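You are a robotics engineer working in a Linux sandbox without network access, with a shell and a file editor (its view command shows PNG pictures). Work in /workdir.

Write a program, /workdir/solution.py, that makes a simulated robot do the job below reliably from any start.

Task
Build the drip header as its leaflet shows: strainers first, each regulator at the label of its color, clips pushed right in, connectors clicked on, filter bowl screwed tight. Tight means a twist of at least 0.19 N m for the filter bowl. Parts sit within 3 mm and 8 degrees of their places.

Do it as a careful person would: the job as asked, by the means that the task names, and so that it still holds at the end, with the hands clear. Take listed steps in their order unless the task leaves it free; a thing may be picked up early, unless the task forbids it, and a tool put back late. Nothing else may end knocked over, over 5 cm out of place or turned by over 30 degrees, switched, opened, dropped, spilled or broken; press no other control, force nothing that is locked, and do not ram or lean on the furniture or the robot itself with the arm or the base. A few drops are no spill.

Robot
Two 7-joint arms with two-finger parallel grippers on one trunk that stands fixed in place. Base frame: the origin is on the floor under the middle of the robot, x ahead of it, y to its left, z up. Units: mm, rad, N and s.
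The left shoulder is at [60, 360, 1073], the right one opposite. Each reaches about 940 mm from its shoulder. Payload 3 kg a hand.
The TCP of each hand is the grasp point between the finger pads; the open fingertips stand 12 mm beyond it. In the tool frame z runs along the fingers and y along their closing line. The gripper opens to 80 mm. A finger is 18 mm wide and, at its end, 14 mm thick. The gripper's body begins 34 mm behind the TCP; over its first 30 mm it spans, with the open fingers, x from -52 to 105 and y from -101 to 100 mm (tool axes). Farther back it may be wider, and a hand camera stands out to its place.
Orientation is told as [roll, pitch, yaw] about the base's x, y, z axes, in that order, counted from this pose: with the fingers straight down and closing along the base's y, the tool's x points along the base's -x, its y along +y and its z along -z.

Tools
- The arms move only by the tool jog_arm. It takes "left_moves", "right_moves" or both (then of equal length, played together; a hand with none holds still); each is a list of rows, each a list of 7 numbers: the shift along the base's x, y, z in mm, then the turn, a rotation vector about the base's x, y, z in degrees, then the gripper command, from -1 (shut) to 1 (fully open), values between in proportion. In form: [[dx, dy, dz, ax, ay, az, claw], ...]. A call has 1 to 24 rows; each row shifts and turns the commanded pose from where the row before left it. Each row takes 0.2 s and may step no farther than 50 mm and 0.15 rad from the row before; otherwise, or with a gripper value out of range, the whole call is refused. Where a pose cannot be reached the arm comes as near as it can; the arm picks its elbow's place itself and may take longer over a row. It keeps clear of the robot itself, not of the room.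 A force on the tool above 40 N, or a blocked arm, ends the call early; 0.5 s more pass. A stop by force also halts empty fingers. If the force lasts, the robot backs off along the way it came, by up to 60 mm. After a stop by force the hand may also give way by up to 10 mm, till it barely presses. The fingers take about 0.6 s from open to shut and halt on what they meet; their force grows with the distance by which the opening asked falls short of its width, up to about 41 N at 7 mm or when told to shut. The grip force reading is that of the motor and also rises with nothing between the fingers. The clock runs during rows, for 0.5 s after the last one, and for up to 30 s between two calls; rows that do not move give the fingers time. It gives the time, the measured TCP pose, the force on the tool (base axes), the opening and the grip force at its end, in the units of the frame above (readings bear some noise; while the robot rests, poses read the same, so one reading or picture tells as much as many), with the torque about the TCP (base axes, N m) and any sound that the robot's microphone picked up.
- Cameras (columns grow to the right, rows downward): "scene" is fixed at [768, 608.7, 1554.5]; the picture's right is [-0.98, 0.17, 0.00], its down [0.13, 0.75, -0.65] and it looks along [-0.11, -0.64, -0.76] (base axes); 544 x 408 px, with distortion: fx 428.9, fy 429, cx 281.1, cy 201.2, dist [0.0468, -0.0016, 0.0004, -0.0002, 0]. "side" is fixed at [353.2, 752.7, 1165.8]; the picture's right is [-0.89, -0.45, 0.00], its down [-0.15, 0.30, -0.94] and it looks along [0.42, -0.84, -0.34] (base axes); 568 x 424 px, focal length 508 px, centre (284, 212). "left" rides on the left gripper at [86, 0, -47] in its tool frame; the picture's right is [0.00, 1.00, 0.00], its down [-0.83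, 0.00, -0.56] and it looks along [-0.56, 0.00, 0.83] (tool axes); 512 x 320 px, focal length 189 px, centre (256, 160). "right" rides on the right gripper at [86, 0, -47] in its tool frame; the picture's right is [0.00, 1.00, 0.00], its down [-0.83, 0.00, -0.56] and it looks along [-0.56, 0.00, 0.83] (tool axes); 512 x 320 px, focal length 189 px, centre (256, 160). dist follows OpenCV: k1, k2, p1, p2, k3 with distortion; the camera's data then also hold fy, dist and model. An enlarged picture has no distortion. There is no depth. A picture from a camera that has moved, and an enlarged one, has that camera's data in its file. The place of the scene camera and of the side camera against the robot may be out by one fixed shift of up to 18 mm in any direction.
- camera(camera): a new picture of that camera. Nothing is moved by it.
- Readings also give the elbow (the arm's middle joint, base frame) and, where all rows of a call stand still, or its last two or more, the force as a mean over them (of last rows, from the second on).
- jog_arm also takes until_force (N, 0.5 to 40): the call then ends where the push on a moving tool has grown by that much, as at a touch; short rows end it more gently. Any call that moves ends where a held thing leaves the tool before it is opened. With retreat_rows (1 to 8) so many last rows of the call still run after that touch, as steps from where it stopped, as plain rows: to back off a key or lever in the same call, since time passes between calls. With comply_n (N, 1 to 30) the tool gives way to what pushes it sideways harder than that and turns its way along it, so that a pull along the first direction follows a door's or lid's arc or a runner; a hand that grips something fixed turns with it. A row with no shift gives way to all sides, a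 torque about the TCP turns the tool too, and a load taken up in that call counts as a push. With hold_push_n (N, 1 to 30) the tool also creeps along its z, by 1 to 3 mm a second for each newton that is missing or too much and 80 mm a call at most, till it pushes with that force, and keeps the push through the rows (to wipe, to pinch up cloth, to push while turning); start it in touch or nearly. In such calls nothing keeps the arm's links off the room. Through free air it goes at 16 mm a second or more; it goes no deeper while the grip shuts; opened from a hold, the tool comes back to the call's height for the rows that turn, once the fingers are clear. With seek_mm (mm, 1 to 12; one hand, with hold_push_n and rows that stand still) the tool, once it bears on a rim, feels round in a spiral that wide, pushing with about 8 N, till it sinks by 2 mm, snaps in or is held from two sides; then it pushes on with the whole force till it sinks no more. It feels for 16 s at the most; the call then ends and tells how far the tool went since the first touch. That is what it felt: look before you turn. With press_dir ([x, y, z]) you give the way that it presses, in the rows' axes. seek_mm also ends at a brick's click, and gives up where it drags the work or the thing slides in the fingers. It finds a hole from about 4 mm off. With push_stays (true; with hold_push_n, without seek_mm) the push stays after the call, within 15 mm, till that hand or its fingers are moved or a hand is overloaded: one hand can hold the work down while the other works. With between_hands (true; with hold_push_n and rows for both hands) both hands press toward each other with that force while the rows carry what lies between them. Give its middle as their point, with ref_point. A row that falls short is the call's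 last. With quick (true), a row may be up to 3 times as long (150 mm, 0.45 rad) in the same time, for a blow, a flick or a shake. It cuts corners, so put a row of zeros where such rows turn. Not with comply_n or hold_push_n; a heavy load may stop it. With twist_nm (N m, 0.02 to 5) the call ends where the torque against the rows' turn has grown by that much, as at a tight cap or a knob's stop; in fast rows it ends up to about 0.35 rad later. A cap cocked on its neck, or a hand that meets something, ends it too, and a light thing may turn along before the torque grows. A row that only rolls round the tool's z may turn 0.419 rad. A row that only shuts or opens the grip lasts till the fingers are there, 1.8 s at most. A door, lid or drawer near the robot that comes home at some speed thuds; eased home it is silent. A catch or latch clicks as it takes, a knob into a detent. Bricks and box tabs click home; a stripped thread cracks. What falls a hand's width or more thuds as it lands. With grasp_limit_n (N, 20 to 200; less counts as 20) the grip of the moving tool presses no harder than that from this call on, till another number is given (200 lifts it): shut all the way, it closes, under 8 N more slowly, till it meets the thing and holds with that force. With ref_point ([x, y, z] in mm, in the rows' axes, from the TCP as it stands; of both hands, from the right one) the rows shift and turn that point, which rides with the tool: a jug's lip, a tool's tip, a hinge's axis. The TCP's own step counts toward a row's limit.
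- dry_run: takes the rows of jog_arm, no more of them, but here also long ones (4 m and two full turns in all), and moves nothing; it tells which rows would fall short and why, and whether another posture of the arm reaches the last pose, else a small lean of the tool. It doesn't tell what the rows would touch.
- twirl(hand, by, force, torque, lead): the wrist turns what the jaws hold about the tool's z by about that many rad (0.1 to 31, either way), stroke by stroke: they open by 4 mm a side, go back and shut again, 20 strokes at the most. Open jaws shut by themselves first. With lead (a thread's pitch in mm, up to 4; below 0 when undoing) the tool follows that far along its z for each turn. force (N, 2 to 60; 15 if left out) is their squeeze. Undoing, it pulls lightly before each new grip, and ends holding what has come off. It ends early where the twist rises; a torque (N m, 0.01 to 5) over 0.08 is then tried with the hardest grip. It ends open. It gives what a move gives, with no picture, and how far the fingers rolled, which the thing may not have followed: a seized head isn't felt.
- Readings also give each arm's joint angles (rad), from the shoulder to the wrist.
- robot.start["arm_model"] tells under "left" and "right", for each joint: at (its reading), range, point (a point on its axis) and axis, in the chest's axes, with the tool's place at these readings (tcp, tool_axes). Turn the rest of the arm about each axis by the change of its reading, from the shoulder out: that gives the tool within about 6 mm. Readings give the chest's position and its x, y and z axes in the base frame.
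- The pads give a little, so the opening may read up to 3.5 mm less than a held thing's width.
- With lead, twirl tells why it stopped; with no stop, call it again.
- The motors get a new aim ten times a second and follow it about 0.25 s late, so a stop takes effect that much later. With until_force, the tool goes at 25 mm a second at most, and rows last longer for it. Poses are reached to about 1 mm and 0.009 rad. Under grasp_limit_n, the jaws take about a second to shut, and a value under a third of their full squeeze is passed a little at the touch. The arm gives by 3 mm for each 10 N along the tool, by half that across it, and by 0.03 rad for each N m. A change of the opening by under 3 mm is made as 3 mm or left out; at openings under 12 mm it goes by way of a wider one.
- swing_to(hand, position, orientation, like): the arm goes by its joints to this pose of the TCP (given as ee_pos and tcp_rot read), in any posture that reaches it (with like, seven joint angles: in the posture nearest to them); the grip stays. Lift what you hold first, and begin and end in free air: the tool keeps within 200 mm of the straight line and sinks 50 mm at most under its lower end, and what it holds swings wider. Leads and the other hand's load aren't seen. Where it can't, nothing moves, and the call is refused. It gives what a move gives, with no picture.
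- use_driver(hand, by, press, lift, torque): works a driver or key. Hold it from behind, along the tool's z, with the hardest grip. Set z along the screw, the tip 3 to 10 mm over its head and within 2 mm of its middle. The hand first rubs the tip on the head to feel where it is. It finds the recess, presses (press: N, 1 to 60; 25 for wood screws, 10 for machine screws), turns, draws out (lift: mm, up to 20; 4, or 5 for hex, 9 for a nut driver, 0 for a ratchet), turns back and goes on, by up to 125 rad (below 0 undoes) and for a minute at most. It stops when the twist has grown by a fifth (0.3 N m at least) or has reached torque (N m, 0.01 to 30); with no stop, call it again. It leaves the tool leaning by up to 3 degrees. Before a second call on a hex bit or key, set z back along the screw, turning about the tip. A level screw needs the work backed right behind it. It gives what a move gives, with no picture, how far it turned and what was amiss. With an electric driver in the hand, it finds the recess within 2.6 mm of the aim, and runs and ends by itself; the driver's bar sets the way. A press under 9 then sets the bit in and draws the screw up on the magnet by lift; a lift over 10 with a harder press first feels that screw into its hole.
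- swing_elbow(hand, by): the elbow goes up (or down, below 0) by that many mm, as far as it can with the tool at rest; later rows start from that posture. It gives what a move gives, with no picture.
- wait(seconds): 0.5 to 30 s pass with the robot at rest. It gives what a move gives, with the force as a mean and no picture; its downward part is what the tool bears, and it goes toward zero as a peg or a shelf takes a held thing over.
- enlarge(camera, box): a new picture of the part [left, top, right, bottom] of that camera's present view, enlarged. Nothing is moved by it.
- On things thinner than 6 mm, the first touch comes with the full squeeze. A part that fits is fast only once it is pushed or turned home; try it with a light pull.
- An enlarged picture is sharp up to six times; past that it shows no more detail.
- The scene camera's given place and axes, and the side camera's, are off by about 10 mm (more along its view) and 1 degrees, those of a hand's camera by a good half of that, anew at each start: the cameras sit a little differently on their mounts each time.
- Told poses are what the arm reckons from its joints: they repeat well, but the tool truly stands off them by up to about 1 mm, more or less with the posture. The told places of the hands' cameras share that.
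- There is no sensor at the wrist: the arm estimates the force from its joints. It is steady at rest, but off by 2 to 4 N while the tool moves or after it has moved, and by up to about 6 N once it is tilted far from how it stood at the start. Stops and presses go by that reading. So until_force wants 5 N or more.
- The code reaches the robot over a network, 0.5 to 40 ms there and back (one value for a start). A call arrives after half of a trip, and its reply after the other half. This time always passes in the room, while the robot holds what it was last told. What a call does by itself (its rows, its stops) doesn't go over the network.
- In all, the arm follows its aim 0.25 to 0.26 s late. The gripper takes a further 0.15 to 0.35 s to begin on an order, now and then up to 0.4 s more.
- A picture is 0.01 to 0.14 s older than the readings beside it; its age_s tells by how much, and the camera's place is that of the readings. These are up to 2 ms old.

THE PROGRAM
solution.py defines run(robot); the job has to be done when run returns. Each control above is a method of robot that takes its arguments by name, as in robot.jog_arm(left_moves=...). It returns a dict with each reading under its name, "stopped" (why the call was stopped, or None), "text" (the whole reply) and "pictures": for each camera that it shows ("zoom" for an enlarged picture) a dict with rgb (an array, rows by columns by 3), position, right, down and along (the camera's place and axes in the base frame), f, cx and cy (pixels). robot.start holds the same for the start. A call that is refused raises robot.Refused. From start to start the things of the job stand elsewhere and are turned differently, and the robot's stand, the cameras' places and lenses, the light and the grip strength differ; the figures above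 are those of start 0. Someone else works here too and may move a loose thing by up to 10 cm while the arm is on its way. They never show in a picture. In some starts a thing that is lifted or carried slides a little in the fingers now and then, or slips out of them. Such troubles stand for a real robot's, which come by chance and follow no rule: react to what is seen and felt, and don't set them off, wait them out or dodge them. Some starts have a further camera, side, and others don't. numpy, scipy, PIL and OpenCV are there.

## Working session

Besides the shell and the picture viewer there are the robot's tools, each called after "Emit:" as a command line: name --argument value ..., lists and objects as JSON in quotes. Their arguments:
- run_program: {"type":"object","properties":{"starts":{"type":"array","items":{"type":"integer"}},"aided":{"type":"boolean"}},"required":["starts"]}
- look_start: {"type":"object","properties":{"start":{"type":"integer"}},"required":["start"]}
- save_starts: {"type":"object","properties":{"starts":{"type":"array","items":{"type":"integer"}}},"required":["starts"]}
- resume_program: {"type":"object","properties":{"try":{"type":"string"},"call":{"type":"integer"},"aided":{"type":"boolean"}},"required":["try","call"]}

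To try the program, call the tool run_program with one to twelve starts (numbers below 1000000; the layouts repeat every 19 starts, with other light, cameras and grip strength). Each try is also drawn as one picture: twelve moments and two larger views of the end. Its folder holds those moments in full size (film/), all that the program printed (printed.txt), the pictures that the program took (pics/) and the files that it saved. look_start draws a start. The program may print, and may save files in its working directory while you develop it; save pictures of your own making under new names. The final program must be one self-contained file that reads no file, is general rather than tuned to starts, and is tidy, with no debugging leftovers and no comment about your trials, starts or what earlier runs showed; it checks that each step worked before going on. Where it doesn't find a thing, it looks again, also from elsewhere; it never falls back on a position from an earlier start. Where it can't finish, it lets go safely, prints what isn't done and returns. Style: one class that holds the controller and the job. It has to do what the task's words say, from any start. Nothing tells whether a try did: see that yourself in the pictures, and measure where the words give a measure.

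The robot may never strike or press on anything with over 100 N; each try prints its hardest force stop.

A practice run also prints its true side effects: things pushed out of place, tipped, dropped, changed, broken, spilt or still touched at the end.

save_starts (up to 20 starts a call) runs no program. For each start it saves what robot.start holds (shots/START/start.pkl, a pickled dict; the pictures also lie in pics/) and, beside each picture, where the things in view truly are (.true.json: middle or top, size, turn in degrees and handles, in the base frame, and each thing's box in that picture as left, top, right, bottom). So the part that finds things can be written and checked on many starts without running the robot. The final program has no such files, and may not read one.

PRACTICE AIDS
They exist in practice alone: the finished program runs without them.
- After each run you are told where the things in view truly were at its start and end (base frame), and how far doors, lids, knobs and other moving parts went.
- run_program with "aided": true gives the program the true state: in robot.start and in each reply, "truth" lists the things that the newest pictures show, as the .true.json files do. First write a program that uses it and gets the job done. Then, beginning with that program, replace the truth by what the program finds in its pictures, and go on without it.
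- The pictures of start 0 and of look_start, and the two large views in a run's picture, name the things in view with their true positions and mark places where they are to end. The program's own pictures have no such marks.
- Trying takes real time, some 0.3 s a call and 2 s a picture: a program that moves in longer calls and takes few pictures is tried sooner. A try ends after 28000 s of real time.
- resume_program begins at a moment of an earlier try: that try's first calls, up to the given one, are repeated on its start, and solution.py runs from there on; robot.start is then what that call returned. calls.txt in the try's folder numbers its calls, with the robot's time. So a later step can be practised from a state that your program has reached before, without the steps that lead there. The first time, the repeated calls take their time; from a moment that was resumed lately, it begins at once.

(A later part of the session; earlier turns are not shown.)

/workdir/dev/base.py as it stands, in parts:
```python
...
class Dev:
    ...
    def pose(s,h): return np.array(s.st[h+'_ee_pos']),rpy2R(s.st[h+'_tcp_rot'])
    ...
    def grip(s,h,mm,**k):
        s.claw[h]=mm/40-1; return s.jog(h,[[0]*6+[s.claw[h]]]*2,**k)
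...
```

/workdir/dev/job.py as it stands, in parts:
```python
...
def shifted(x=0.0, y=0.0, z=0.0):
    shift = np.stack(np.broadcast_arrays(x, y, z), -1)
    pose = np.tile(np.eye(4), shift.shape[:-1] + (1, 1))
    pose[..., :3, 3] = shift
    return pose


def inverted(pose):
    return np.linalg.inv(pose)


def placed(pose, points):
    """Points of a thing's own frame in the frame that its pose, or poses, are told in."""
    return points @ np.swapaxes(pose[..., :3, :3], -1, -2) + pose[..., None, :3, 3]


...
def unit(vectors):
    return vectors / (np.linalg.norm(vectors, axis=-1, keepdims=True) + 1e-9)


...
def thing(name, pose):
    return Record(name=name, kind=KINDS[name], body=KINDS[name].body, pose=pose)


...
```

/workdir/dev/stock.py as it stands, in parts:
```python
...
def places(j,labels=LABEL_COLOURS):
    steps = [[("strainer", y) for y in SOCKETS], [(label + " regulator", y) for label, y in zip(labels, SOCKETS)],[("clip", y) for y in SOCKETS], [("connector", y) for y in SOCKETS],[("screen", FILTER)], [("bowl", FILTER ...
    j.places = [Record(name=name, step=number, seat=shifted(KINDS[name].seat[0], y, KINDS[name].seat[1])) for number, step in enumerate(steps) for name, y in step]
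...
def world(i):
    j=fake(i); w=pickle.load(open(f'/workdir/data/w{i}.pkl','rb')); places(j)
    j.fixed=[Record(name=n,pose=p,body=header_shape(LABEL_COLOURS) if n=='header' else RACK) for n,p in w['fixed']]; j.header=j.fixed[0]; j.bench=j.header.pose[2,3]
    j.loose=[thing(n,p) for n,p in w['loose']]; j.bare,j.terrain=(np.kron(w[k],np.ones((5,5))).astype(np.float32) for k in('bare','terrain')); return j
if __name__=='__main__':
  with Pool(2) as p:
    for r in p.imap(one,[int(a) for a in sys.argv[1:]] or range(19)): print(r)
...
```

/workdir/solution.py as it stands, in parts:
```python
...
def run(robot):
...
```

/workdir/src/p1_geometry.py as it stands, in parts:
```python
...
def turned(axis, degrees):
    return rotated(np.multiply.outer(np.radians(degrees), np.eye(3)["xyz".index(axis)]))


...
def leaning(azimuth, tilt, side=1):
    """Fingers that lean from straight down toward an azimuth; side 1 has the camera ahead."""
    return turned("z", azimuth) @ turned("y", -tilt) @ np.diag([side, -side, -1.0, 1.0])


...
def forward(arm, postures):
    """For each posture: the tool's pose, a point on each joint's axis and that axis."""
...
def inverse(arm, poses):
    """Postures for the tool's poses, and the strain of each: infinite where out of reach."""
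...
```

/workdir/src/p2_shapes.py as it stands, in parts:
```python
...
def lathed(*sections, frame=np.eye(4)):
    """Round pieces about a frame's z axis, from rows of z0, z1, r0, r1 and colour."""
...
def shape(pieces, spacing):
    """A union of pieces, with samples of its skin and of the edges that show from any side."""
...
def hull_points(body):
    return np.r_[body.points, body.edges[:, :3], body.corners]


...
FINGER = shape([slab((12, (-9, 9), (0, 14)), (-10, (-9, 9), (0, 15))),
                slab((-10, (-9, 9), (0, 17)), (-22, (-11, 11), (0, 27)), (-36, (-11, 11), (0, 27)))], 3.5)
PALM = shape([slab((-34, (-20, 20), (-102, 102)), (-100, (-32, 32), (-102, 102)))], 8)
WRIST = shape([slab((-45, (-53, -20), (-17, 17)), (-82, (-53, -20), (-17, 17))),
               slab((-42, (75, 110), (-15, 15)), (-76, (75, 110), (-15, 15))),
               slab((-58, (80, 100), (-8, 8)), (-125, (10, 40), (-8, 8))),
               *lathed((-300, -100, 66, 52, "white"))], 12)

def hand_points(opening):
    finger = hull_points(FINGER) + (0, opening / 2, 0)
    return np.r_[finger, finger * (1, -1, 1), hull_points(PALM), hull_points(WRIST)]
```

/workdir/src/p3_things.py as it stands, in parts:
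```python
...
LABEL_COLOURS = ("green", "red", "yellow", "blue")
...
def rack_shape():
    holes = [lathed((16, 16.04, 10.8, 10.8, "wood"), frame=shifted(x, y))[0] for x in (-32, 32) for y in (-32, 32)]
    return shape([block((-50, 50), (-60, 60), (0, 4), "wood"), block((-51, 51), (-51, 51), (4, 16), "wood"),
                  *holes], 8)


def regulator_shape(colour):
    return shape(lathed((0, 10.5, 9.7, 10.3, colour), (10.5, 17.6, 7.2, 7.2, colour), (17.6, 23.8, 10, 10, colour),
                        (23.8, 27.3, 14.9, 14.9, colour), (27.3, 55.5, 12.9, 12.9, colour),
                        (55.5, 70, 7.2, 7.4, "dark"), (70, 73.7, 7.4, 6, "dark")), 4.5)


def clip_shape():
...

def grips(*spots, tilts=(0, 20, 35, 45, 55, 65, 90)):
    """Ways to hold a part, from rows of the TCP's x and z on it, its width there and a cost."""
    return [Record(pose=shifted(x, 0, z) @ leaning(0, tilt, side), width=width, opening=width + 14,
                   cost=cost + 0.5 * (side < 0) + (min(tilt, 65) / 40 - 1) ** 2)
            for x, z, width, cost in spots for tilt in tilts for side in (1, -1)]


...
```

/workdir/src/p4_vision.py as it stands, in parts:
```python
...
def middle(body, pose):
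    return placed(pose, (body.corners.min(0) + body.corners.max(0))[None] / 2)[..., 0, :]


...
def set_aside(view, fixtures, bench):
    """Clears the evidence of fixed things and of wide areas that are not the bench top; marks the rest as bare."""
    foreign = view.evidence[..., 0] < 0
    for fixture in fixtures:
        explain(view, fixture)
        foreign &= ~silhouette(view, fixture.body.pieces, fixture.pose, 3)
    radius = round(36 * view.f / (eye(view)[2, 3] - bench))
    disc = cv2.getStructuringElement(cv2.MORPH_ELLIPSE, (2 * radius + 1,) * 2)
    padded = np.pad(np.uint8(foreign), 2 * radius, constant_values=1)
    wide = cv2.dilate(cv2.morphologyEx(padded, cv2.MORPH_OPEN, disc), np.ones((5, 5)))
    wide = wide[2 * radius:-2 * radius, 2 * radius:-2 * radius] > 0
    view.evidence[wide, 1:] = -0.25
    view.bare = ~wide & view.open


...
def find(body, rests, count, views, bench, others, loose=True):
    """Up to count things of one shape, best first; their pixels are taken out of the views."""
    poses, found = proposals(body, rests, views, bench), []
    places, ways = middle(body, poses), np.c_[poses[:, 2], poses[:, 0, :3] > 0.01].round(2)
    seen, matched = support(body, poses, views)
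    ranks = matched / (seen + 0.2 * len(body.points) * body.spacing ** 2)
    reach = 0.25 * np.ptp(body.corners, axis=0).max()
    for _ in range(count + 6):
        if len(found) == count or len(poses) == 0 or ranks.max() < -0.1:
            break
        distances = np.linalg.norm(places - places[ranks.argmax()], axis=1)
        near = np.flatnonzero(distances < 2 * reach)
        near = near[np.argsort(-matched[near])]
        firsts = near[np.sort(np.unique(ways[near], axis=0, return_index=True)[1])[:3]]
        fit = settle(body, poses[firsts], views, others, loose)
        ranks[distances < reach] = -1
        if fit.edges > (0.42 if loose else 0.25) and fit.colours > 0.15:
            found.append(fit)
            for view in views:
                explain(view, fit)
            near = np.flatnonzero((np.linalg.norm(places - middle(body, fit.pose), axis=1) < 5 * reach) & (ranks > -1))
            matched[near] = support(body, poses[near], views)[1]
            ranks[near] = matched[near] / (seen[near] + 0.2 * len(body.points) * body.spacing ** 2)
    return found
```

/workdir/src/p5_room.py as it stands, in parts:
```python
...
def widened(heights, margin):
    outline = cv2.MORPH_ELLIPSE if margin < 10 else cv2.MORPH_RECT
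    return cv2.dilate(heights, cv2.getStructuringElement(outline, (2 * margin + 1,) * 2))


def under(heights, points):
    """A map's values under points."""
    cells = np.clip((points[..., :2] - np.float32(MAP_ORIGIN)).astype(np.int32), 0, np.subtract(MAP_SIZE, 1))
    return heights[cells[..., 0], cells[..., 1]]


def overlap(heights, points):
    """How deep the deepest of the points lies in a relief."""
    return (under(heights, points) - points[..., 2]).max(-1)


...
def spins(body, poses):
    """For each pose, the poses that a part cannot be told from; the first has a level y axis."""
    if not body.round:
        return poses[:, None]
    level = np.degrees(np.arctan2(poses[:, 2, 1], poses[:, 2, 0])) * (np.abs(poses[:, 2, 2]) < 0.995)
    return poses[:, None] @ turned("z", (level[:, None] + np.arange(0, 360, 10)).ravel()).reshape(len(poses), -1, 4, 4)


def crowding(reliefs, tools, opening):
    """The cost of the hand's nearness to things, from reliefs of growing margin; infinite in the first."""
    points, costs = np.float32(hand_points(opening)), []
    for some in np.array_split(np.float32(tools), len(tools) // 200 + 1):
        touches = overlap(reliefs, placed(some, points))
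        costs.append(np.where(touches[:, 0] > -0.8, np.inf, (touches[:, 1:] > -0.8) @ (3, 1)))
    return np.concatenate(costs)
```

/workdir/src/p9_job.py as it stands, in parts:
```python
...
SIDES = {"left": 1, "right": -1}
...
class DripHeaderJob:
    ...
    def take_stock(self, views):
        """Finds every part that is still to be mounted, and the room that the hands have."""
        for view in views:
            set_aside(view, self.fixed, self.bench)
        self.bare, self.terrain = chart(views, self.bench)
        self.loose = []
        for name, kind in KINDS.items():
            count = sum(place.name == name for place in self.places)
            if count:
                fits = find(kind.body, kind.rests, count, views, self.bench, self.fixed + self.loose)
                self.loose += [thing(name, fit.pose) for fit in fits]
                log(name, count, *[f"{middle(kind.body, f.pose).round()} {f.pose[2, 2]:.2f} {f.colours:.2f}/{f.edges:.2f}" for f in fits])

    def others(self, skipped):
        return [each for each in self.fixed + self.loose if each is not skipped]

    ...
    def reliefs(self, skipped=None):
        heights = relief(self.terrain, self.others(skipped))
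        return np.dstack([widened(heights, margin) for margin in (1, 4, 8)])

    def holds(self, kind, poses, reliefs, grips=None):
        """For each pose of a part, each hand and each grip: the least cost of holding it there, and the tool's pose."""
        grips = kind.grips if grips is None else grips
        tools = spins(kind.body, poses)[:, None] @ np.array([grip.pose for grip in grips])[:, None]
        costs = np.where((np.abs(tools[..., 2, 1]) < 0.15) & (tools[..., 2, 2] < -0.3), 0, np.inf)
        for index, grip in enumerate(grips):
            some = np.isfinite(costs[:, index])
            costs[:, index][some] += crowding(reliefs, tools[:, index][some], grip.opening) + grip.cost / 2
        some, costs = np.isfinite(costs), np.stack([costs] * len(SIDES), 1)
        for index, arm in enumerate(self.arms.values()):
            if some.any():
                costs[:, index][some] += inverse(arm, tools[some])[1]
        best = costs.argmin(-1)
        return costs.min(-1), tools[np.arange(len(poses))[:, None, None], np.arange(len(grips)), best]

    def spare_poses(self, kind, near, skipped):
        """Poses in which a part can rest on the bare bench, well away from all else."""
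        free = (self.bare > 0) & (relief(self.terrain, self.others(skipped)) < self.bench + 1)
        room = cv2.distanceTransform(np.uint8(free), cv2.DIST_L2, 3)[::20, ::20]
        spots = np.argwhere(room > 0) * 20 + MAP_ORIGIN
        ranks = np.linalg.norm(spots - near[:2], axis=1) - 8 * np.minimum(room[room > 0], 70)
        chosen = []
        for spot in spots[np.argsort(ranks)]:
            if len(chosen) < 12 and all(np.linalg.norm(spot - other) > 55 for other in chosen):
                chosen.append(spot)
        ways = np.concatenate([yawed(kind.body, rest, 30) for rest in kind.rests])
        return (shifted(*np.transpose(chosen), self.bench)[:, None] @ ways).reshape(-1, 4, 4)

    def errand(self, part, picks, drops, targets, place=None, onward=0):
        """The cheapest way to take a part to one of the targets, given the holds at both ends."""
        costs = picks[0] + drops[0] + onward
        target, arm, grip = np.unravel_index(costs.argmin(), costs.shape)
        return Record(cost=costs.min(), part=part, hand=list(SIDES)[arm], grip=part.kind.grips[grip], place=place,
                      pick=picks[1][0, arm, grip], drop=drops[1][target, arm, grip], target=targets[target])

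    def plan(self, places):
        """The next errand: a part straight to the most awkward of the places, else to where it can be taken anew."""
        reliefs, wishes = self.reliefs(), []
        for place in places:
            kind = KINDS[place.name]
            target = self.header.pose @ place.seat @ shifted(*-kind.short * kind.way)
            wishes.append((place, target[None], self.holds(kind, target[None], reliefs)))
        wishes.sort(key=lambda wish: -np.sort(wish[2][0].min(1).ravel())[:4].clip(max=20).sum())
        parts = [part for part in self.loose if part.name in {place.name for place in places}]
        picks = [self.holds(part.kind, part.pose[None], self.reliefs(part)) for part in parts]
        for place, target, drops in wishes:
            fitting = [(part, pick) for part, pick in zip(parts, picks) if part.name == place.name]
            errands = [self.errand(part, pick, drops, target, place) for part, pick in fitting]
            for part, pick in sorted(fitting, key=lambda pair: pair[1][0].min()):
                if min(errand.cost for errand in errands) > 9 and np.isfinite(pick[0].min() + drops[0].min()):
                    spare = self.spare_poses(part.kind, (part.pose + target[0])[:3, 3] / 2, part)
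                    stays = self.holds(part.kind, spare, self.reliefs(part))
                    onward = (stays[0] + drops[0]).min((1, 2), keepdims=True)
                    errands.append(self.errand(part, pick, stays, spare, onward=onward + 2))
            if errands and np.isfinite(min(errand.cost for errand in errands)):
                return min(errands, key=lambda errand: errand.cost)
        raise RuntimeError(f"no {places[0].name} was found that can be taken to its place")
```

View /tmp/a.png

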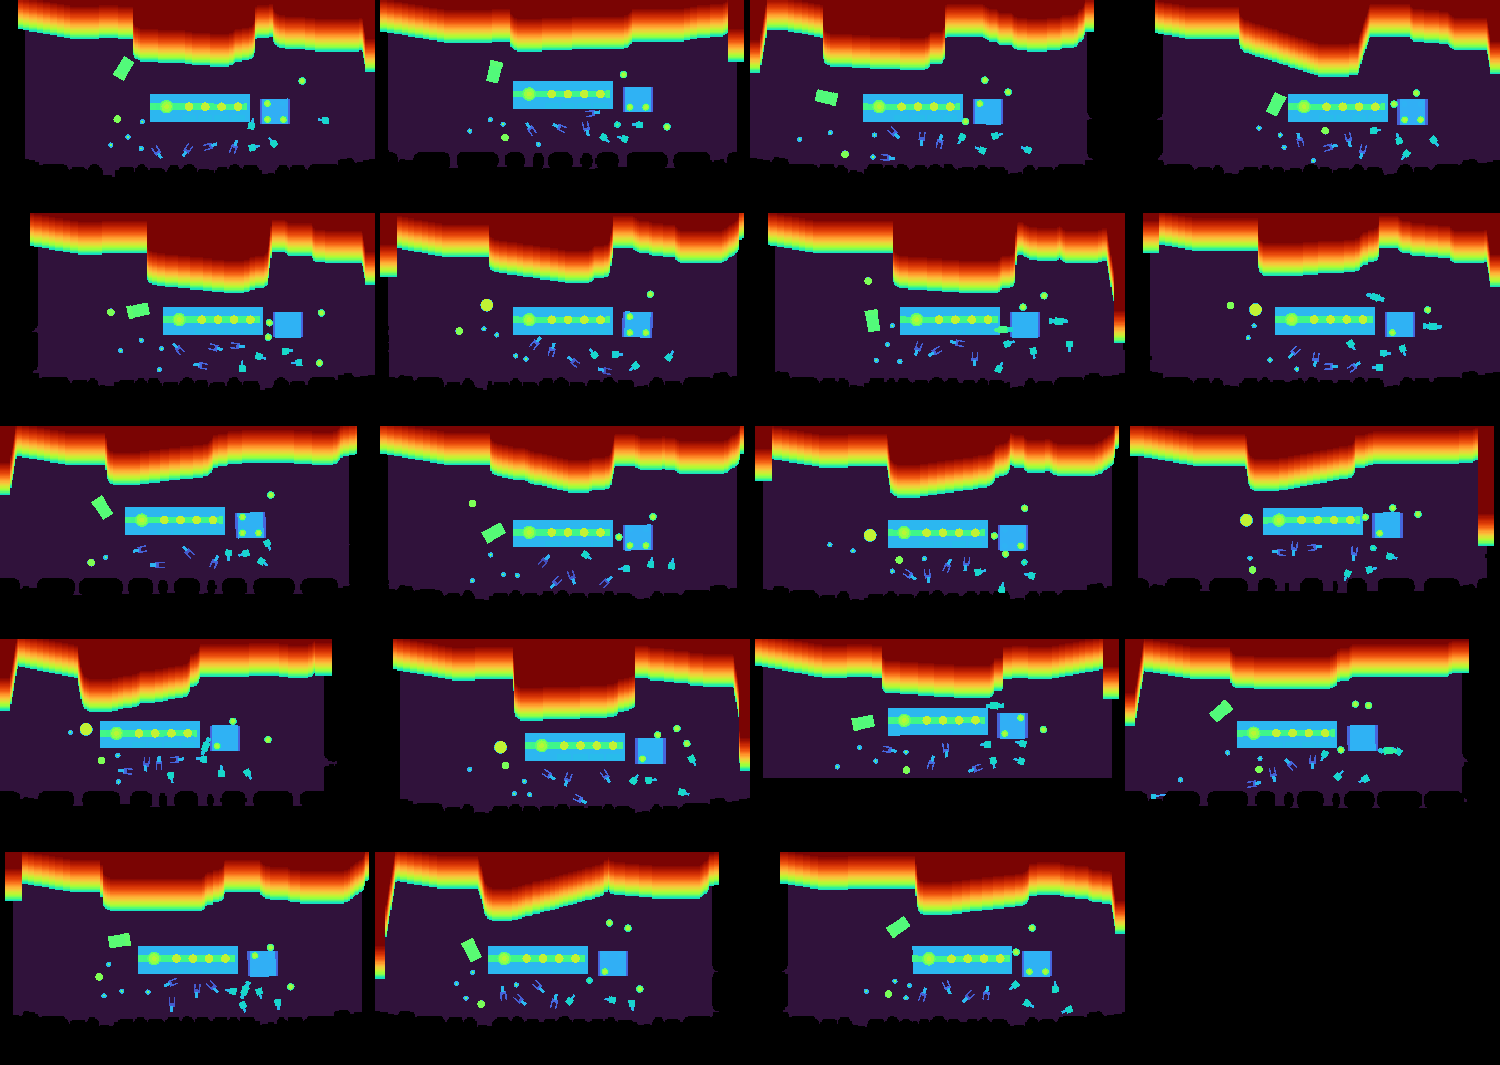

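```bash
cd /workdir; python3 - <<'E'
s=open('src/p4_vision.py').read()
s=s.replace("foreign = view.evidence[..., 0] < 0","foreign = view.evidence[..., 0] <= 0")
s=s.replace("view.evidence[wide, 1:] = -0.25","view.evidence[wide & view.open, 1:] = -0.25")
s=s.replace("near = np.flatnonzero(distances < 2 * reach)","near = np.flatnonzero((distances < 2 * reach) & (ranks > -1))")
s=s.replace("ranks[distances < reach] = -1","ranks[(distances < reach) | (np.linalg.norm(places - middle(body, fit.pose), axis=1) < reach)] = -1")
open('src/p4_vision.py','w').write(s)
s=open('src/p5_room.py').read()
s=s.replace('''    return heights[cells[..., 0], cells[..., 1]]
''','''    return heights[..., cells[..., 0], cells[..., 1]]
''')
s=s.replace('''        touches = overlap(reliefs, placed(some, points))
        costs.append(np.where(touches[:, 0] > -0.8, np.inf, (touches[:, 1:] > -0.8) @ (3, 1)))''','''        hard, near, close = overlap(reliefs, placed(some, points)) > -0.8
        costs.append(np.where(hard, np.inf, 3 * near + close))''')
open('src/p5_room.py','w').write(s)
s=open('src/p9_job.py').read()
s=s.replace("np.dstack([widened(heights, margin) for margin in (1, 4, 8)])","np.array([widened(heights, margin) for margin in (1, 4, 8)])")
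open('src/p9_job.py','w').write(s)
E
dev/py dev/stock.py | cut -c1-100; cat > dev/plans.py <<'E'
from stock import *
def desc(T):
    z=T[:3,2]; return f'{np.degrees(np.arctan2(z[1],z[0])):.0f}/{np.degrees(np.arccos(-z[2])):.0f}{"^" if T[2,0]>0 else "v"}'
def sim(i):
    j=world(i); out=[]; t0=time.time()
    for n in range(40):
        if not j.places: break
        pl=[p for p in j.places if p.step==j.places[0].step]
        try: e=j.plan(pl)
        except RuntimeError as x: out.append('FAIL '+str(x)); j.places=[p for p in j.places if p not in pl]; continue
        if e.cost>6 or not e.place: out.append(f'{e.part.name[:5]}{"" if e.place else "*"} {e.hand[0]} {e.cost:.1f} w{e.grip.width:.0f} {desc(e.pick)}>{desc(e.drop)}')
        e.part.pose=e.drop@inverted(e.grip.pose)
        if e.place:
            j.places=[p for p in j.places if p is not e.place]; j.loose=[p for p in j.loose if p is not e.part]; e.part.pose=j.header.pose@e.place.seat; j.fixed.append(e.part)
    return f'{i} {time.time()-t0:.0f}s '+' | '.join(out)
with Pool(2) as p:
    for r in p.imap(sim,[int(a) for a in sys.argv[1:]] or range(19)): print(r,flush=True)
E
timeout 560 dev/py dev/plans.py 0 1 14 6
```

```text
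0 2 18 [1, 1, 0, 1, 'conn', 1, 1, 1, 0, 'bowl', 1, 1, 0, 0, 0, 1, 0, 1]
1 2 18 [1, 0, 0, 1, 'conn', 1, 1, 1, 0, 'bowl', 0, 1, 1, 1, 1, 1, 1, 1]
2 2 18 [1, 1, 1, 1, 1, 'conn', 1, 1, 1, 'bowl', 1, 0, 0, 1, 1, 1, 1, 0]
3 2 18 [2, 2, 2, 1, 2, 'conn', 2, 1, 1, 'bowl', 1, 1, 1, 1, 1, 1, 0, 1]
4 2 18 [0, 1, 1, 2, 2, 1, 'conn', 1, 0, 'bowl', 0, 1, 0, 1, 1, 1, 1, 1]
5 2 18 [0, 0, 0, 0, 0, 1, 2, 'conn', 2, 'bowl', 1, 1, 0, 1, 2, 2, 1, 1]
6 2 18 [1, 1, 1, 1, 1, 1, 'conn', 1, 1, 'bowl', 0, 0, 1, 1, 1, 1, 0, 1]
7 2 18 [1, 1, 2, 1, 1, 1, 2, 'conn', 1, 'bowl', 1, 2, 1, 1, 1, 1, 1, 1]
8 2 18 [1, 1, 1, 1, 'conn', 1, 1, 1, 1, 'bowl', 1, 0, 0, 1, 1, 1, 1, 1]
9 2 18 [1, 1, 1, 1, 3, 'conn', 1, 1, 3, 'bowl', 3, 2, 3, 2, 2, 2, 2, 2]
10 2 18 [2, 2, 1, 1, 'conn', 1, 1, 2, 1, 'bowl', 1, 1, 0, 1, 0, 1, 0, 0]
11 2 18 [1, 1, 1, 1, 0, 2, 1, 'conn', 0, 'bowl', 1, 1, 1, 0, 1, 1, 0, 1]
12 2 18 [1, 1, 2, 1, 1, 1, 'conn', 1, 1, 'bowl', 1, 0, 1, 0, 1, 1, 1, 1]
13 2 18 [3, 2, 2, 2, 2, 'conn', 2, 2, 1, 'bowl', 1, 1, 1, 1, 1, 0, 1, 1]
14 2 18 [2, 1, 2, 1, 'conn', 1, 1, 1, 1, 'bowl', 1, 1, 1, 0, 1, 1, 1, 1]
15 2 18 [2, 1, 2, 1, 1, 1, 1, 'conn', 1, 'bowl', 1, 2, 1, 1, 2, 2, 1, 2]
16 2 18 [1, 1, 1, 0, 0, 1, 2, 'conn', 1, 'bowl', 1, 0, 1, 1, 1, 1, 1, 2]
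17 2 18 [1, 1, 0, 1, 'conn', 1, 0, 1, 1, 'bowl', 0, 0, 1, 1, 1, 1, 2, 3]
18 2 18 [4, 2, 2, 2, 2, 2, 'conn', 2, 1, 'bowl', 0, 2, 2, 2, 1, 1, 0, 1]
0 32s FAIL no connector was found that can be taken to its place | FAIL no bowl was found that can be taken to its placemultiprocessing.pool.RemoteTraceback: 
"""
Traceback (most recent call last):
  File "/workdir/dev/plans.py", line 9, in sim
    try: e=j.plan(pl)
           ~~~~~~^^^^
  File "/workdir/dev/job.py", line 966, in plan
    raise RuntimeError(f"no {places[0].name} was found that can be taken to its place")
RuntimeError: no clip was found that can be taken to its place

During handling of the above exception, another exception occurred:

Traceback (most recent call last):
  File "/workdir/dev/plans.py", line 10, in sim
    except RuntimeError as x: out.append('FAIL '+str(x)); j.places=[p for p in j.places if p not in pl]; continue
                                                                                           ^^^^^^^^^^^
ValueError: The truth value of an array with more than one element is ambiguous. Use a.any() or a.all()
"""

The above exception was the direct cause of the following exception:

Traceback (most recent call last):
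  File "/workdir/dev/plans.py", line 17, in <module>
    for r in p.imap(sim,[int(a) for a in sys.argv[1:]] or range(19)): print(r,flush=True)
             ~~~~~~^^^^^^^^^^^^^^^^^^^^^^^^^^^^^^^^^^^^^^^^^^^^^^^^^
ValueError: The truth value of an array with more than one element is ambiguous. Use a.any() or a.all()
```

```bash
cd /workdir; python3 - <<'E'
s=open('src/p9_job.py').read()
s=s.replace("self.loose += [thing(name, fit.pose) for fit in fits]","self.loose += [thing(name, self.grounded(fit)) for fit in fits]")
s=s.replace('''    def others(self''','''    def grounded(self, fit):
        """A fitted pose, set onto the bench if it nearly touches that."""
        gap = placed(fit.pose, fit.body.corners)[:, 2].min() - self.bench
        return shifted(z=-gap * (gap < 2)) @ fit.pose

    def others(self''')
open('src/p9_job.py','w').write(s)
s=open('dev/plans.py').read()
s=s.replace("if p not in pl]","if p.step!=pl[0].step]").replace("with Pool(2)","if __name__=='__main__':\n  with Pool(2)")
open('dev/plans.py','w').write(s)
s=open('dev/stock.py').read()
s=s.replace("j.loose=[thing(n,p) for n,p in w['loose']];","j.loose=[thing(n,j.grounded(thing(n,p))) for n,p in w['loose']];")
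open('dev/stock.py','w').write(s)
E
cat > /tmp/t11.py <<'E'
from plans import *
j=world(0)
for nm in('connector','bowl','clip'):
    k=KINDS[nm]; print(nm,[ (round(np.degrees(np.arccos(-g.pose[2,2]))),) for g in k.grips][::2])
    for p in j.loose:
        if p.name==nm: print(p.pose[:3,3],p.pose[:3,2],j.holds(k,p.pose[None],j.reliefs(p))[0].min(1)[0].round(1))
    for pl in j.places:
        if pl.name==nm: print('goal',j.holds(k,(j.header.pose@pl.seat)[None],j.reliefs())[0].min(1)[0].round(1))
E
dev/py /tmp/t11.py
```

```text
connector [(0,), (20,), (35,), (45,), (55,), (65,), (90,)]
[ 717.59 -563.29  753.23] [0.13 0.99 0.  ] [inf inf inf inf inf inf inf 0.5 inf 0.5 1.2 0.5 0.2 0.4]
[ 607.1  -244.56  753.23] [ 0.27 -0.96  0.  ] [inf inf inf inf inf inf inf inf inf inf inf 0.6 0.2 0.4]
[ 684.8  -251.04  753.23] [ 0.98 -0.22  0.  ] [inf inf inf inf inf inf inf inf inf inf inf inf inf inf]
[ 616.81 -352.73  753.23] [0.76 0.65 0.  ] [inf inf inf inf inf inf inf inf inf inf inf inf 5.2 0.4]
goal [1.1 1.4 0.1 0.4 0.  0.3 0.  0.3 0.3 0.8 0.5 1.4 inf inf]
goal [0.5 0.8 0.1 0.4 0.  0.3 0.  0.3 0.3 0.6 0.5 1.4 inf inf]
goal [0.5 0.8 0.1 0.4 0.  0.3 0.  0.3 0.2 0.5 0.5 1.5 inf inf]
goal [0.5 0.8 0.1 0.4 0.  0.3 0.1 0.4 0.2 0.4 0.4 0.9 inf inf]
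bowl [(0,), (20,), (35,), (45,), (55,), (65,), (90,)]
[891.03 278.6  765.93] [ 0.86 -0.51  0.  ] [inf inf inf inf inf inf inf inf inf inf inf inf inf inf]
goal [0.5 0.8 0.1 0.4 0.  0.3 0.  0.3 0.3 0.6 0.5 0.8 inf inf]
clip [(0,), (20,), (35,), (45,), (55,), (65,), (90,)]
[ 614.5  -186.18  740.13] [0. 0. 1.] [0.5 0.8 0.1 inf 4.  inf inf inf inf inf inf inf inf inf]
[599.14   4.57 740.13] [0. 0. 1.] [0.5 0.8 0.1 0.4 0.3 inf 0.4 inf inf inf inf inf inf inf]
[617.83 -90.1  740.13] [0. 0. 1.] [0.5 0.8 0.2 0.5 0.2 inf inf inf inf inf inf inf inf inf]
[591.75 121.23 740.13] [0. 0. 1.] [0.5 0.8 0.1 0.4 0.5 inf 0.7 inf inf inf inf inf inf inf]
goal [0.5 0.8 1.1 1.4 0.1 0.4 0.3 0.6 0.6 0.9 2.4 inf inf inf]
goal [0.5 0.8 1.1 1.4 0.1 0.4 0.3 0.5 0.6 0.8 2.2 inf inf inf]
goal [0.5 0.8 1.1 1.4 0.1 0.3 0.2 0.5 0.5 0.7 0.9 2.4 inf inf]
goal [0.5 0.8 1.1 1.4 0.1 0.3 1.6 1.8 0.9 1.1 1.2 4.  inf inf]
```

```bash
cd /workdir; python3 - <<'E'
s=open('src/p3_things.py').read()
old=s[s.index('def grips('):]
new='''def kind_of_part(body, rests, spots, seat, way, clear, entered, short=0, push=0):
    """What the job knows of a kind of part.

    spots: rows of the TCP's x and z on the part, its width there, and the cost of holding it so.
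    seat: its x and z against its socket or the filter; way: the direction in which it goes in.
    In mm before the seat it is still free (clear), past the rim (entered) and let go (short).
    push: the force that drives it home.
    """
    grips = []
    for (x, z, width, cost), tilt, side, gap in product(spots, GRIP_TILTS, (1, -1), (14, 7)):
        pose = shifted(x, 0, z) @ leaning(0, tilt, side)
        held = placed(inverted(pose), hull_points(body))
        if not ((held[:, 2] < -31) & (np.abs(held[:, 0]) < 24)).any():
            grips.append(Record(pose=pose, width=width, opening=width + gap,
                                cost=cost + 0.5 * (side < 0) + 3 * (gap < 10) + (min(tilt, 65) / 40 - 1) ** 2))
    return Record(body=body, rests=rests, grips=grips, seat=seat, way=way, clear=clear, entered=entered,
                  short=short, push=push)


STANDING, LYING = np.eye(4), turned("y", 90)
DOWN, AHEAD = np.array([0, 0, -1.0]), np.array([1.0, 0, 0])
GRIP_TILTS = (-40, -20, 0, 20, 35, 45, 55, 65, 90, 115, 135)
RACK = rack_shape()
KINDS = {
    **{colour + " regulator": kind_of_part(
        regulator_shape(colour), [STANDING, LYING], [(-3.5, 46, 25.8, 0), (0, 69, 14.6, 3), (-3.5, 26, 29.8, 4)],
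        seat=(0, 63), way=DOWN, clear=52, entered=19, push=20) for colour in LABEL_COLOURS},
    "connector": kind_of_part(
        shape(lathed((0, 21, 13.1, 13.1, "yellow"), (21, 26.2, 12.2, 11.6, "yellow"),
                     (26.2, 44, 5.1, 4.5, "yellow")), 4),
        [STANDING, LYING], [(-3.5, 17, 26.2, 0), (-3.5, 8, 26.2, 2)],
        seat=(0, 119), way=DOWN, clear=32, entered=14, push=26),
    "screen": kind_of_part(
        shape(lathed((0, 8.6, 15.2, 15.2, "dark"), (8.6, 52, 14.1, 14.1, "mesh"),
                     (52, 60, 14.9, 14.9, "dark"), (60, 60.04, 10.1, 10.1, "dark")), 4.5),
        [STANDING, LYING], [(-2, 45, 29, 0), (-2, 25, 29, 3)],
        seat=(0, 68), way=DOWN, clear=28, entered=10, push=10),
    "bowl": kind_of_part(
        shape(lathed((0, 20, 25.7, 25.8, "mesh"), (20, 82.8, 24, 23.8, "pane"), (82.8, 85.5, 23.8, 21.3, "glass")), 7),
        [STANDING, LYING], [(0, 68, 48, 0), (0, 40, 48, 2), (0, 15, 51.5, 4)],
        seat=(0, 62.4), way=DOWN, clear=78, entered=3),
    "clip": kind_of_part(
        clip_shape(), [STANDING], [(-22, 16.8, 11.6, 0)],
        seat=(-12, 77.2), way=AHEAD, clear=42, entered=24, push=22),
    "strainer": kind_of_part(
        shape(lathed((0, 16.5, 9.8, 9.8, "mesh"), (16.5, 17.8, 10.2, 10.2, "dark"), (17.8, 18.4, 7.5, 7.5, "white"),
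                     (18.4, 54, 3.3, 3.3, "white"), (54, 58.2, 3.3, 2.1, "white")), 3),
        [STANDING, LYING], [(0, 55, 6.6, 0), (-7, 55, 6.6, 2), (-7, 9, 19.6, 3)],
        seat=(0, 44), way=DOWN, clear=55, entered=10, short=6),
}


def thing(name, pose):
    return Record(name=name, kind=KINDS[name], body=KINDS[name].body, pose=pose)
'''
s=s.replace(old,new); open('src/p3_things.py','w').write(s)
s=open('src/p5_room.py').read()
old=s[s.index('def crowding'):]
new='''def crowding(reliefs, tools, grip):
    """The cost of the hand's nearness to things, from reliefs of growing margin; infinite in the first."""
    points, shut = np.float32(hand_points(grip.opening)), np.float32(hand_points(grip.width, fingers_only=True))
    costs = np.full(len(tools), np.inf)
    free = np.flatnonzero(overlap(reliefs[0], placed(tools, points[::29])) < -0.8)
    for some in np.array_split(free, len(free) // 200 + 1):
        hard, near, close = overlap(reliefs, placed(np.float32(tools[some]), points)) > -0.8
        hard |= overlap(reliefs[0], placed(np.float32(tools[some]), shut)) > -0.8
        costs[some] = np.where(hard, np.inf, 3 * near + close)
    return costs
'''
s=s.replace(old,new); open('src/p5_room.py','w').write(s)
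s=open('src/p2_shapes.py').read()
old=s[s.index('def hand_points'):]
new='''def hand_points(opening, fingers_only=False):
    finger = hull_points(FINGER) + (0, opening / 2, 0)
    return np.vstack([finger, finger * (1, -1, 1), *map(hull_points, () if fingers_only else (PALM, WRIST))])
'''
s=s.replace(old,new); open('src/p2_shapes.py','w').write(s)
s=open('src/p9_job.py').read()
old=s[s.index('    def holds'):s.index('    def spare_poses')]
new='''    def holds(self, kind, poses, reliefs, wanted=True):
        """For each pose of a part, each hand and each wanted grip: the least cost of the hold, and the tool's pose."""
        tools = spins(kind.body, poses)[:, None] @ np.array([grip.pose for grip in kind.grips])[:, None]
        level = (np.abs(tools[..., 2, 1]) < 0.15) & (tools[..., 2, 2] < -0.3) & np.reshape(wanted, (-1, 1))
        costs = np.full((len(SIDES), *level.shape), np.inf)
        for index, grip in enumerate(kind.grips):
            costs[:, :, index][:, level[:, index]] = crowding(reliefs, tools[:, index][level[:, index]], grip)
        for arm, cost in zip(self.arms.values(), costs):
            cost[np.isfinite(cost)] += strains(arm, tools[np.isfinite(cost)])
        costs = costs.swapaxes(0, 1)
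        best = tools[np.arange(len(poses))[:, None, None], np.arange(len(kind.grips)), costs.argmin(-1)]
        return costs.min(-1) + [grip.cost / 2 for grip in kind.grips], best

'''
s=s.replace(old,new)
old=s[s.index('    def plan(self'):]
new='''    def plan(self, places):
        """The next errand: a part straight to the most awkward of the places, else to where it can be taken anew."""
        reliefs, wishes = self.reliefs(), []
        for place in places:
            kind = KINDS[place.name]
            target = self.header.pose @ place.seat @ shifted(*-kind.short * kind.way)
            wishes.append((place, target[None], self.holds(kind, target[None], reliefs)))
        wishes.sort(key=lambda wish: -np.sort(wish[2][0].min(1).ravel())[:8].clip(max=20).sum())
        for place, target, drops in wishes:
            parts = [(part, self.holds(part.kind, part.pose[None], self.reliefs(part)))
                     for part in self.loose if part.name == place.name]
            errands = [self.errand(part, picks, drops, target, place) for part, picks in parts]
            for part, picks in sorted(parts, key=lambda pair: pair[1][0].min()):
                if min(errand.cost for errand in errands) > 9 and np.isfinite(picks[0].min() + drops[0].min()):
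                    errands.append(self.detour(part, picks, drops, target[0]))
            if errands and np.isfinite(min(errand.cost for errand in errands)):
                return min(errands, key=lambda errand: errand.cost)
        raise RuntimeError(f"no {places[0].name} was found that can be taken to its place")

    def detour(self, part, picks, drops, target):
        """The errand that lays a part out so that it can then be taken to its target."""
        spare = self.spare_poses(part.kind, (part.pose + target)[:3, 3] / 2, part)
        wanted = np.any([cost <= np.sort(cost)[5] for cost in (picks[0].min((0, 1)), drops[0].min((0, 1)))], 0)
        stays = self.holds(part.kind, spare, self.reliefs(part), wanted & np.isfinite(np.minimum(picks[0], drops[0])).any((0, 1)))
        return self.errand(part, picks, stays, spare, onward=(stays[0] + drops[0]).min((1, 2), keepdims=True) + 2)
'''
s=s.replace(old,new); open('src/p9_job.py','w').write(s)
s=open('src/p1_geometry.py').read()
s+='''

def strains(arm, poses):
    """The strain of each pose, solved for only where the wrist is within reach."""
    result = np.full(len(poses), np.inf)
    near = np.linalg.norm(poses[:, :3, 3] - 200 * poses[:, :3, 2] - arm.points[1], axis=1) < 790
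    if near.any():
        result[near] = inverse(arm, poses[near])[1]
    return result
'''
open('src/p1_geometry.py','w').write(s)
E
cat > /tmp/t12.py <<'E'
from plans import *
j=world(0); a=j.arms['left']; P=forward(a,np.random.uniform(a.limits[0]+.1,a.limits[1]-.1,(100000,7)).clip([-9,-9,-9,.62,-9,-9,-9],9))[0]
print(a.points, np.percentile(np.linalg.norm(P[:,:3,3]-200*P[:,:3,2]-a.points[1],axis=1),[99,100]))
E
dev/py /tmp/t12.py; timeout 560 dev/py dev/plans.py 0 1 14 6
```

```text
[[  60.   360.  1073. ]
 [  60.   360.  1073. ]
 [  45.4  363.6 1388.6]
 [ 123.2  336.6 1392.6]
 [ 484.2  211.6 1301.4]
 [ 484.2  211.6 1301.4]
 [ 567.4  182.9 1194.5]] [803.22 805.59]
0 63s FAIL no connector was found that can be taken to its place | bowl* l 8.1 w52 -31/25v>180/25v
1 52s clip* r 3.2 w12 0/0v>0/0v | FAIL no clip was found that can be taken to its place
14 56s strai* l 2.1 w7 -121/35^>-20/35^ | FAIL no yellow regulator was found that can be taken to its place | clip* r 3.1 w12 0/0v>0/0v | clip* l 8.5 w12 -102/20v>-150/20v | conne* r 7.2 w26 94/25^>-60/25^ | FAIL no connector was found that can be taken to its place | FAIL no bowl was found that can be taken to its place
6 57s FAIL no clip was found that can be taken to its place
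```

```bash
cd /workdir; sed -i 's/axis=1) < 790/axis=1) < 806/' src/p1_geometry.py; python3 - <<'E'
s=open('/workdir/dev/plans.py').read()
s=s.replace("out.append('FAIL '+str(x));","out.append('\\n  FAIL '+why(j,pl)+'\\n');")
s=s.replace("def sim(i):","""def gd(g): z=g.pose[:3,2]; return f'{g.pose[2,3]:.0f}:{np.degrees(np.arctan2(z[0],-z[2])):.0f}{"^" if g.pose[1,1]<0 else "v"}'
def why(j,pl):
    s=''
    for p in j.loose:
        if p.name in [q.name for q in pl]:
            c=j.holds(p.kind,p.pose[None],j.reliefs(p))[0][0].min(0); s+=f'{p.name} {middle(p.body,p.pose).round()} {p.pose[:3,2 if p.body.round else 0]} '+' '.join(f'{gd(p.kind.grips[g])}={c[g]:.1f}' for g in np.argsort(c)[:6] if c[g]<99)+';'
    for q in pl:
        k=KINDS[q.name]; c=j.holds(k,(j.header.pose@q.seat)[None],j.reliefs())[0][0].min(0); s+=f' goal {q.seat[1,3]} '+' '.join(f'{gd(k.grips[g])}={c[g]:.1f}' for g in np.argsort(c)[:6] if c[g]<99)
    return s
def sim(i):""")
open('/workdir/dev/plans.py','w').write(s)
E
timeout 560 dev/py dev/plans.py 0 1 14 6
```

```text
0 76s 
  FAIL connector [ 706. -256.  753.] [ 0.98 -0.22  0.  ] 8:115^=5.3 8:90v=5.4 8:115v=5.5 8:115^=6.8 8:90v=6.9 8:115v=7.0; goal -195.0 17:35^=0.0 17:20^=0.1 17:45^=0.1 17:55^=0.2 17:35v=0.3 17:20v=0.4
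 | bowl* l 8.1 w52 -31/25v>180/25v
1 60s clip* r 3.2 w12 0/0v>0/0v | 
  FAIL clip [ 749. -120.  749.] [-0.16  0.99  0.  ] ;clip [687. 130. 749.] [-0.82 -0.57  0.  ] ; goal 0.0 17:35^=0.1 17:45^=0.2 17:35v=0.3 17:45v=0.5 17:55^=0.5 17:55v=0.8 goal -130.0 17:35^=0.1 17:45^=0.2 17:35v=0.3 17:45v=0.4 17:55^=0.5 17:55v=0.7

14 69s strai* l 2.1 w7 -121/35^>-20/35^ | 
  FAIL yellow regulator [ 934. -229.  755.] [0. 1. 0.] ; goal -130.0 46:35^=0.0 46:45^=0.1 46:45v=0.3 46:35v=0.3 46:55^=0.3 46:55v=0.6
 | clip* r 3.1 w12 0/0v>0/0v | clip* l 8.5 w12 -102/20v>-150/20v | conne* r 7.2 w26 94/25^>-60/25^ | 
  FAIL connector [ 785. -332.  753.] [0.27 0.96 0.  ] ; goal -195.0 17:35^=0.0 17:45^=0.0 17:20^=0.1 17:35v=0.3 17:45v=0.3 17:55^=0.4
 | bowl* l 8.1 w52 -78/25^>90/25^
6 58s 
  FAIL clip [682. -77. 749.] [-0.18 -0.98  0.  ] ; goal -130.0 17:35^=0.1 17:45^=0.2 17:35v=0.3 17:45v=0.5 17:55^=0.5 17:55v=0.7
```

```bash
cd /workdir; python3 - <<'E'
s=open('src/p3_things.py').read()
old=s[s.index('def kind_of_part('):]
new='''def across(z, width, cost, offset=0.0):
    """A spot where the fingers close across a round part, with the TCP offset toward the hand."""
    return shifted(-offset, 0, z), width, cost, GRIP_TILTS


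def endwise(length):
    """The spot where the fingers close on the two ends of a round part."""
    return shifted(z=length / 2) @ turned("x", 90) @ shifted(z=4.5), length, 5, [0]


def kind_of_part(body, rests, spots, seat, way, clear, entered, short=0, push=0):
    """What the job knows of a kind of part.

    spots: where to hold it, as a frame for the TCP, the width there, a cost, and the hand's tilts.
    seat: its x and z against its socket or the filter; way: the direction in which it goes in.
    In mm before the seat it is still free (clear), past the rim (entered) and let go (short).
    push: the force that drives it home.
    """
    grips = []
    for frame, width, cost, tilts in spots:
        for tilt, side, gap in product(tilts, (1, -1), (14, 7)):
            pose = frame @ leaning(0, tilt, side)
            held = placed(inverted(pose), hull_points(body))
            if not ((held[:, 2] < -31) & (np.abs(held[:, 0]) < 24)).any():
                grips.append(Record(pose=pose, width=width, opening=min(width + gap, 80),
                                    cost=cost + 0.5 * (side < 0) + 3 * (gap < 10) + (min(tilt, 65) / 40 - 1) ** 2))
    return Record(body=body, rests=rests, grips=grips, seat=seat, way=way, clear=clear, entered=entered,
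                  short=short, push=push)


STANDING, LYING = np.eye(4), turned("y", 90)
DOWN, AHEAD = np.array([0, 0, -1.0]), np.array([1.0, 0, 0])
GRIP_TILTS = (-40, -20, 0, 20, 35, 45, 55, 65, 90, 115, 135)
RACK = rack_shape()
KINDS = {
    **{colour + " regulator": kind_of_part(
        regulator_shape(colour), [STANDING, LYING],
        [across(46, 25.8, 0, 3.5), across(69, 14.6, 3), across(26, 29.8, 4, 3), endwise(73.7)],
        seat=(0, 63), way=DOWN, clear=52, entered=19, push=20) for colour in LABEL_COLOURS},
    "connector": kind_of_part(
        shape(lathed((0, 21, 13.1, 13.1, "yellow"), (21, 26.2, 12.2, 11.6, "yellow"),
                     (26.2, 44, 5.1, 4.5, "yellow")), 4), [STANDING, LYING],
        [across(17, 26.2, 0, 3.5), across(8, 26.2, 2, 3.5), endwise(44)],
        seat=(0, 119), way=DOWN, clear=32, entered=14, push=26),
    "screen": kind_of_part(
        shape(lathed((0, 8.6, 15.2, 15.2, "dark"), (8.6, 52, 14.1, 14.1, "mesh"),
                     (52, 60, 14.9, 14.9, "dark"), (60, 60.04, 10.1, 10.1, "dark")), 4.5), [STANDING, LYING],
        [across(45, 29, 0, 2), across(25, 29, 3, 2), endwise(60)],
        seat=(0, 68), way=DOWN, clear=28, entered=10, push=10),
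    "bowl": kind_of_part(
        shape(lathed((0, 20, 25.7, 25.8, "mesh"), (20, 82.8, 24, 23.8, "pane"),
                     (82.8, 85.5, 23.8, 21.3, "glass")), 7), [STANDING, LYING],
        [across(68, 48, 0), across(40, 48, 2), across(15, 51.5, 4)],
        seat=(0, 62.4), way=DOWN, clear=78, entered=3),
    "clip": kind_of_part(
        clip_shape(), [STANDING],
        [(shifted(-22, 0, 16.8), 11.6, 0, GRIP_TILTS), (shifted(-16.7, 0, 20) @ turned("z", 90), 23, 5, GRIP_TILTS)],
        seat=(-12, 77.2), way=AHEAD, clear=42, entered=24, push=22),
    "strainer": kind_of_part(
        shape(lathed((0, 16.5, 9.8, 9.8, "mesh"), (16.5, 17.8, 10.2, 10.2, "dark"), (17.8, 18.4, 7.5, 7.5, "white"),
                     (18.4, 54, 3.3, 3.3, "white"), (54, 58.2, 3.3, 2.1, "white")), 3), [STANDING, LYING],
        [across(55, 6.6, 0), across(55, 6.6, 2, 7), across(9, 19.6, 3, 7)],
        seat=(0, 44), way=DOWN, clear=55, entered=10, short=6),
}


def thing(name, pose):
    return Record(name=name, kind=KINDS[name], body=KINDS[name].body, pose=pose)
'''
s=s.replace(old,new); open('src/p3_things.py','w').write(s)
s=open('src/p9_job.py').read()
old=s[s.index('        raise RuntimeError(f"no {places[0].name} was found'):]
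new='''        return self.make_room({place.name for place in places})

    def detour(self, part, picks, drops, target):
        """The errand that lays a part out so that it can then be taken to its target."""
        spare, reliefs = self.spare_poses(part.kind, (part.pose + target)[:3, 3] / 2, part), self.reliefs(part)
        stays = self.holds(part.kind, spare, reliefs, cheapest(picks, 12))
        fit = np.isfinite(picks[0] + stays[0]).any((1, 2))
        onward = np.full((len(spare), 1, 1), np.inf)
        onward[fit] = (self.holds(part.kind, spare[fit], reliefs, cheapest(drops, 12))[0] + drops[0]).min(
            (1, 2), keepdims=True)
        return self.errand(part, picks, stays, spare, onward=onward + 2)

    def make_room(self, names):
        """The errand that takes a neighbour away from a part that cannot be had."""
        pairs = [(other.pose[:3, 3] - part.pose[:3, 3], other) for part in self.loose if part.name in names
                 for other in self.loose if other is not part]
        for away, other in sorted(pairs, key=lambda pair: np.linalg.norm(pair[0])):
            if np.linalg.norm(away) < 130:
                picks = self.holds(other.kind, other.pose[None], self.reliefs(other))
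                spare = self.spare_poses(other.kind, other.pose[:3, 3] + 200 * unit(away), None)
                errand = self.errand(other, picks, self.holds(other.kind, spare, self.reliefs(), cheapest(picks, 12)), spare)
                if np.isfinite(errand.cost):
                    return errand
        raise RuntimeError(f"no {' or '.join(sorted(names))} was found that can be taken to its place")
'''
s=s.replace(old,new)
s=s.replace("costs = np.full((len(SIDES), *level.shape), np.inf)\n        for index, grip in enumerate(kind.grips):\n            costs[:, :, index][:, level[:, index]] = crowding(reliefs, tools[:, index][level[:, index]], grip)",
"costs = np.full((len(SIDES), *level.shape), np.inf)\n        for index in np.flatnonzero(level.any((0, 2))):\n            some = level[:, index]\n            costs[:, :, index][:, some] = crowding(reliefs, tools[:, index][some], kind.grips[index])")
open('src/p9_job.py','w').write(s)
s=open('src/p5_room.py').read()
s=s.replace("np.arange(0, 360, 10)).ravel()).reshape(len(poses), -1, 4, 4)","np.arange(0, 360, 10)).ravel()).reshape(-1, 36, 4, 4)")
s+='''

def cheapest(holds, count):
    """Which grips are among the cheapest of those that will do."""
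    costs = holds[0].min((0, 1))
    return np.isfinite(costs) & (costs <= np.sort(costs)[count - 1])
'''
open('src/p5_room.py','w').write(s)
E
cat > /tmp/t13.py <<'E'
from plans import *
import cProfile,pstats
cProfile.run('print(sim(14))','/tmp/prof'); pstats.Stats('/tmp/prof').sort_stats('tottime').print_stats(12)
E
dev/py /tmp/t13.py | cut -c1-600
```

```text
14 83s strai* l 2.1 w7 -121/35^>-20/35^ | 
  FAIL yellow regulator [ 934. -229.  755.] [0. 1. 0.] ; goal -130.0 46:35^=0.0 46:45^=0.1 46:45v=0.3 46:35v=0.3 46:55^=0.3 46:55v=0.6
 | clip* r 3.1 w12 0/0v>0/0v | clip* l 8.1 w23 0/0v>0/0v | conne* r 7.2 w26 94/25^>-60/25^ | 
  FAIL connector [ 785. -332.  753.] [0.27 0.96 0.  ] ; goal -195.0 17:35^=0.0 17:45^=0.0 17:20^=0.1 17:35v=0.3 17:45v=0.3 17:55^=0.4
 | bowl* l 8.1 w52 -78/25^>90/25^
Fri Dec 25 16:31:23 2026    /tmp/prof

         4415513 function calls (4415499 primitive calls) in 83.314 seconds

   Ordered by: internal time
   List reduced from 322 to 12 due to restriction <12>

   ncalls  tottime  percall  cumtime  percall filename:lineno(function)
    20490   23.696    0.001   30.431    0.001 /workdir/dev/job.py:691(under)
    73045   13.316    0.000   13.316    0.000 {method 'reduce' of 'numpy.ufunc' objects}
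    29183    7.299    0.000    7.429    0.000 /workdir/dev/job.py:51(placed)
     6802    5.892    0.001    9.541    0.001 /workdir/dev/job.py:111(forward)
      170    4.796    0.028   22.201    0.131 /workdir/dev/job.py:123(inverse)
    20490    2.958    0.000   46.476    0.002 /workdir/dev/job.py:697(overlap)
     6800    2.595    0.000    4.370    0.001 /workdir/dev/job.py:56(difference)
      231    2.400    0.010    2.400    0.010 {dilate}
    47701    1.986    0.000    2.183    0.000 /workdir/dev/job.py:27(rotated)
     6802    1.008    0.000   57.009    0.008 /workdir/dev/job.py:721(crowding)
```

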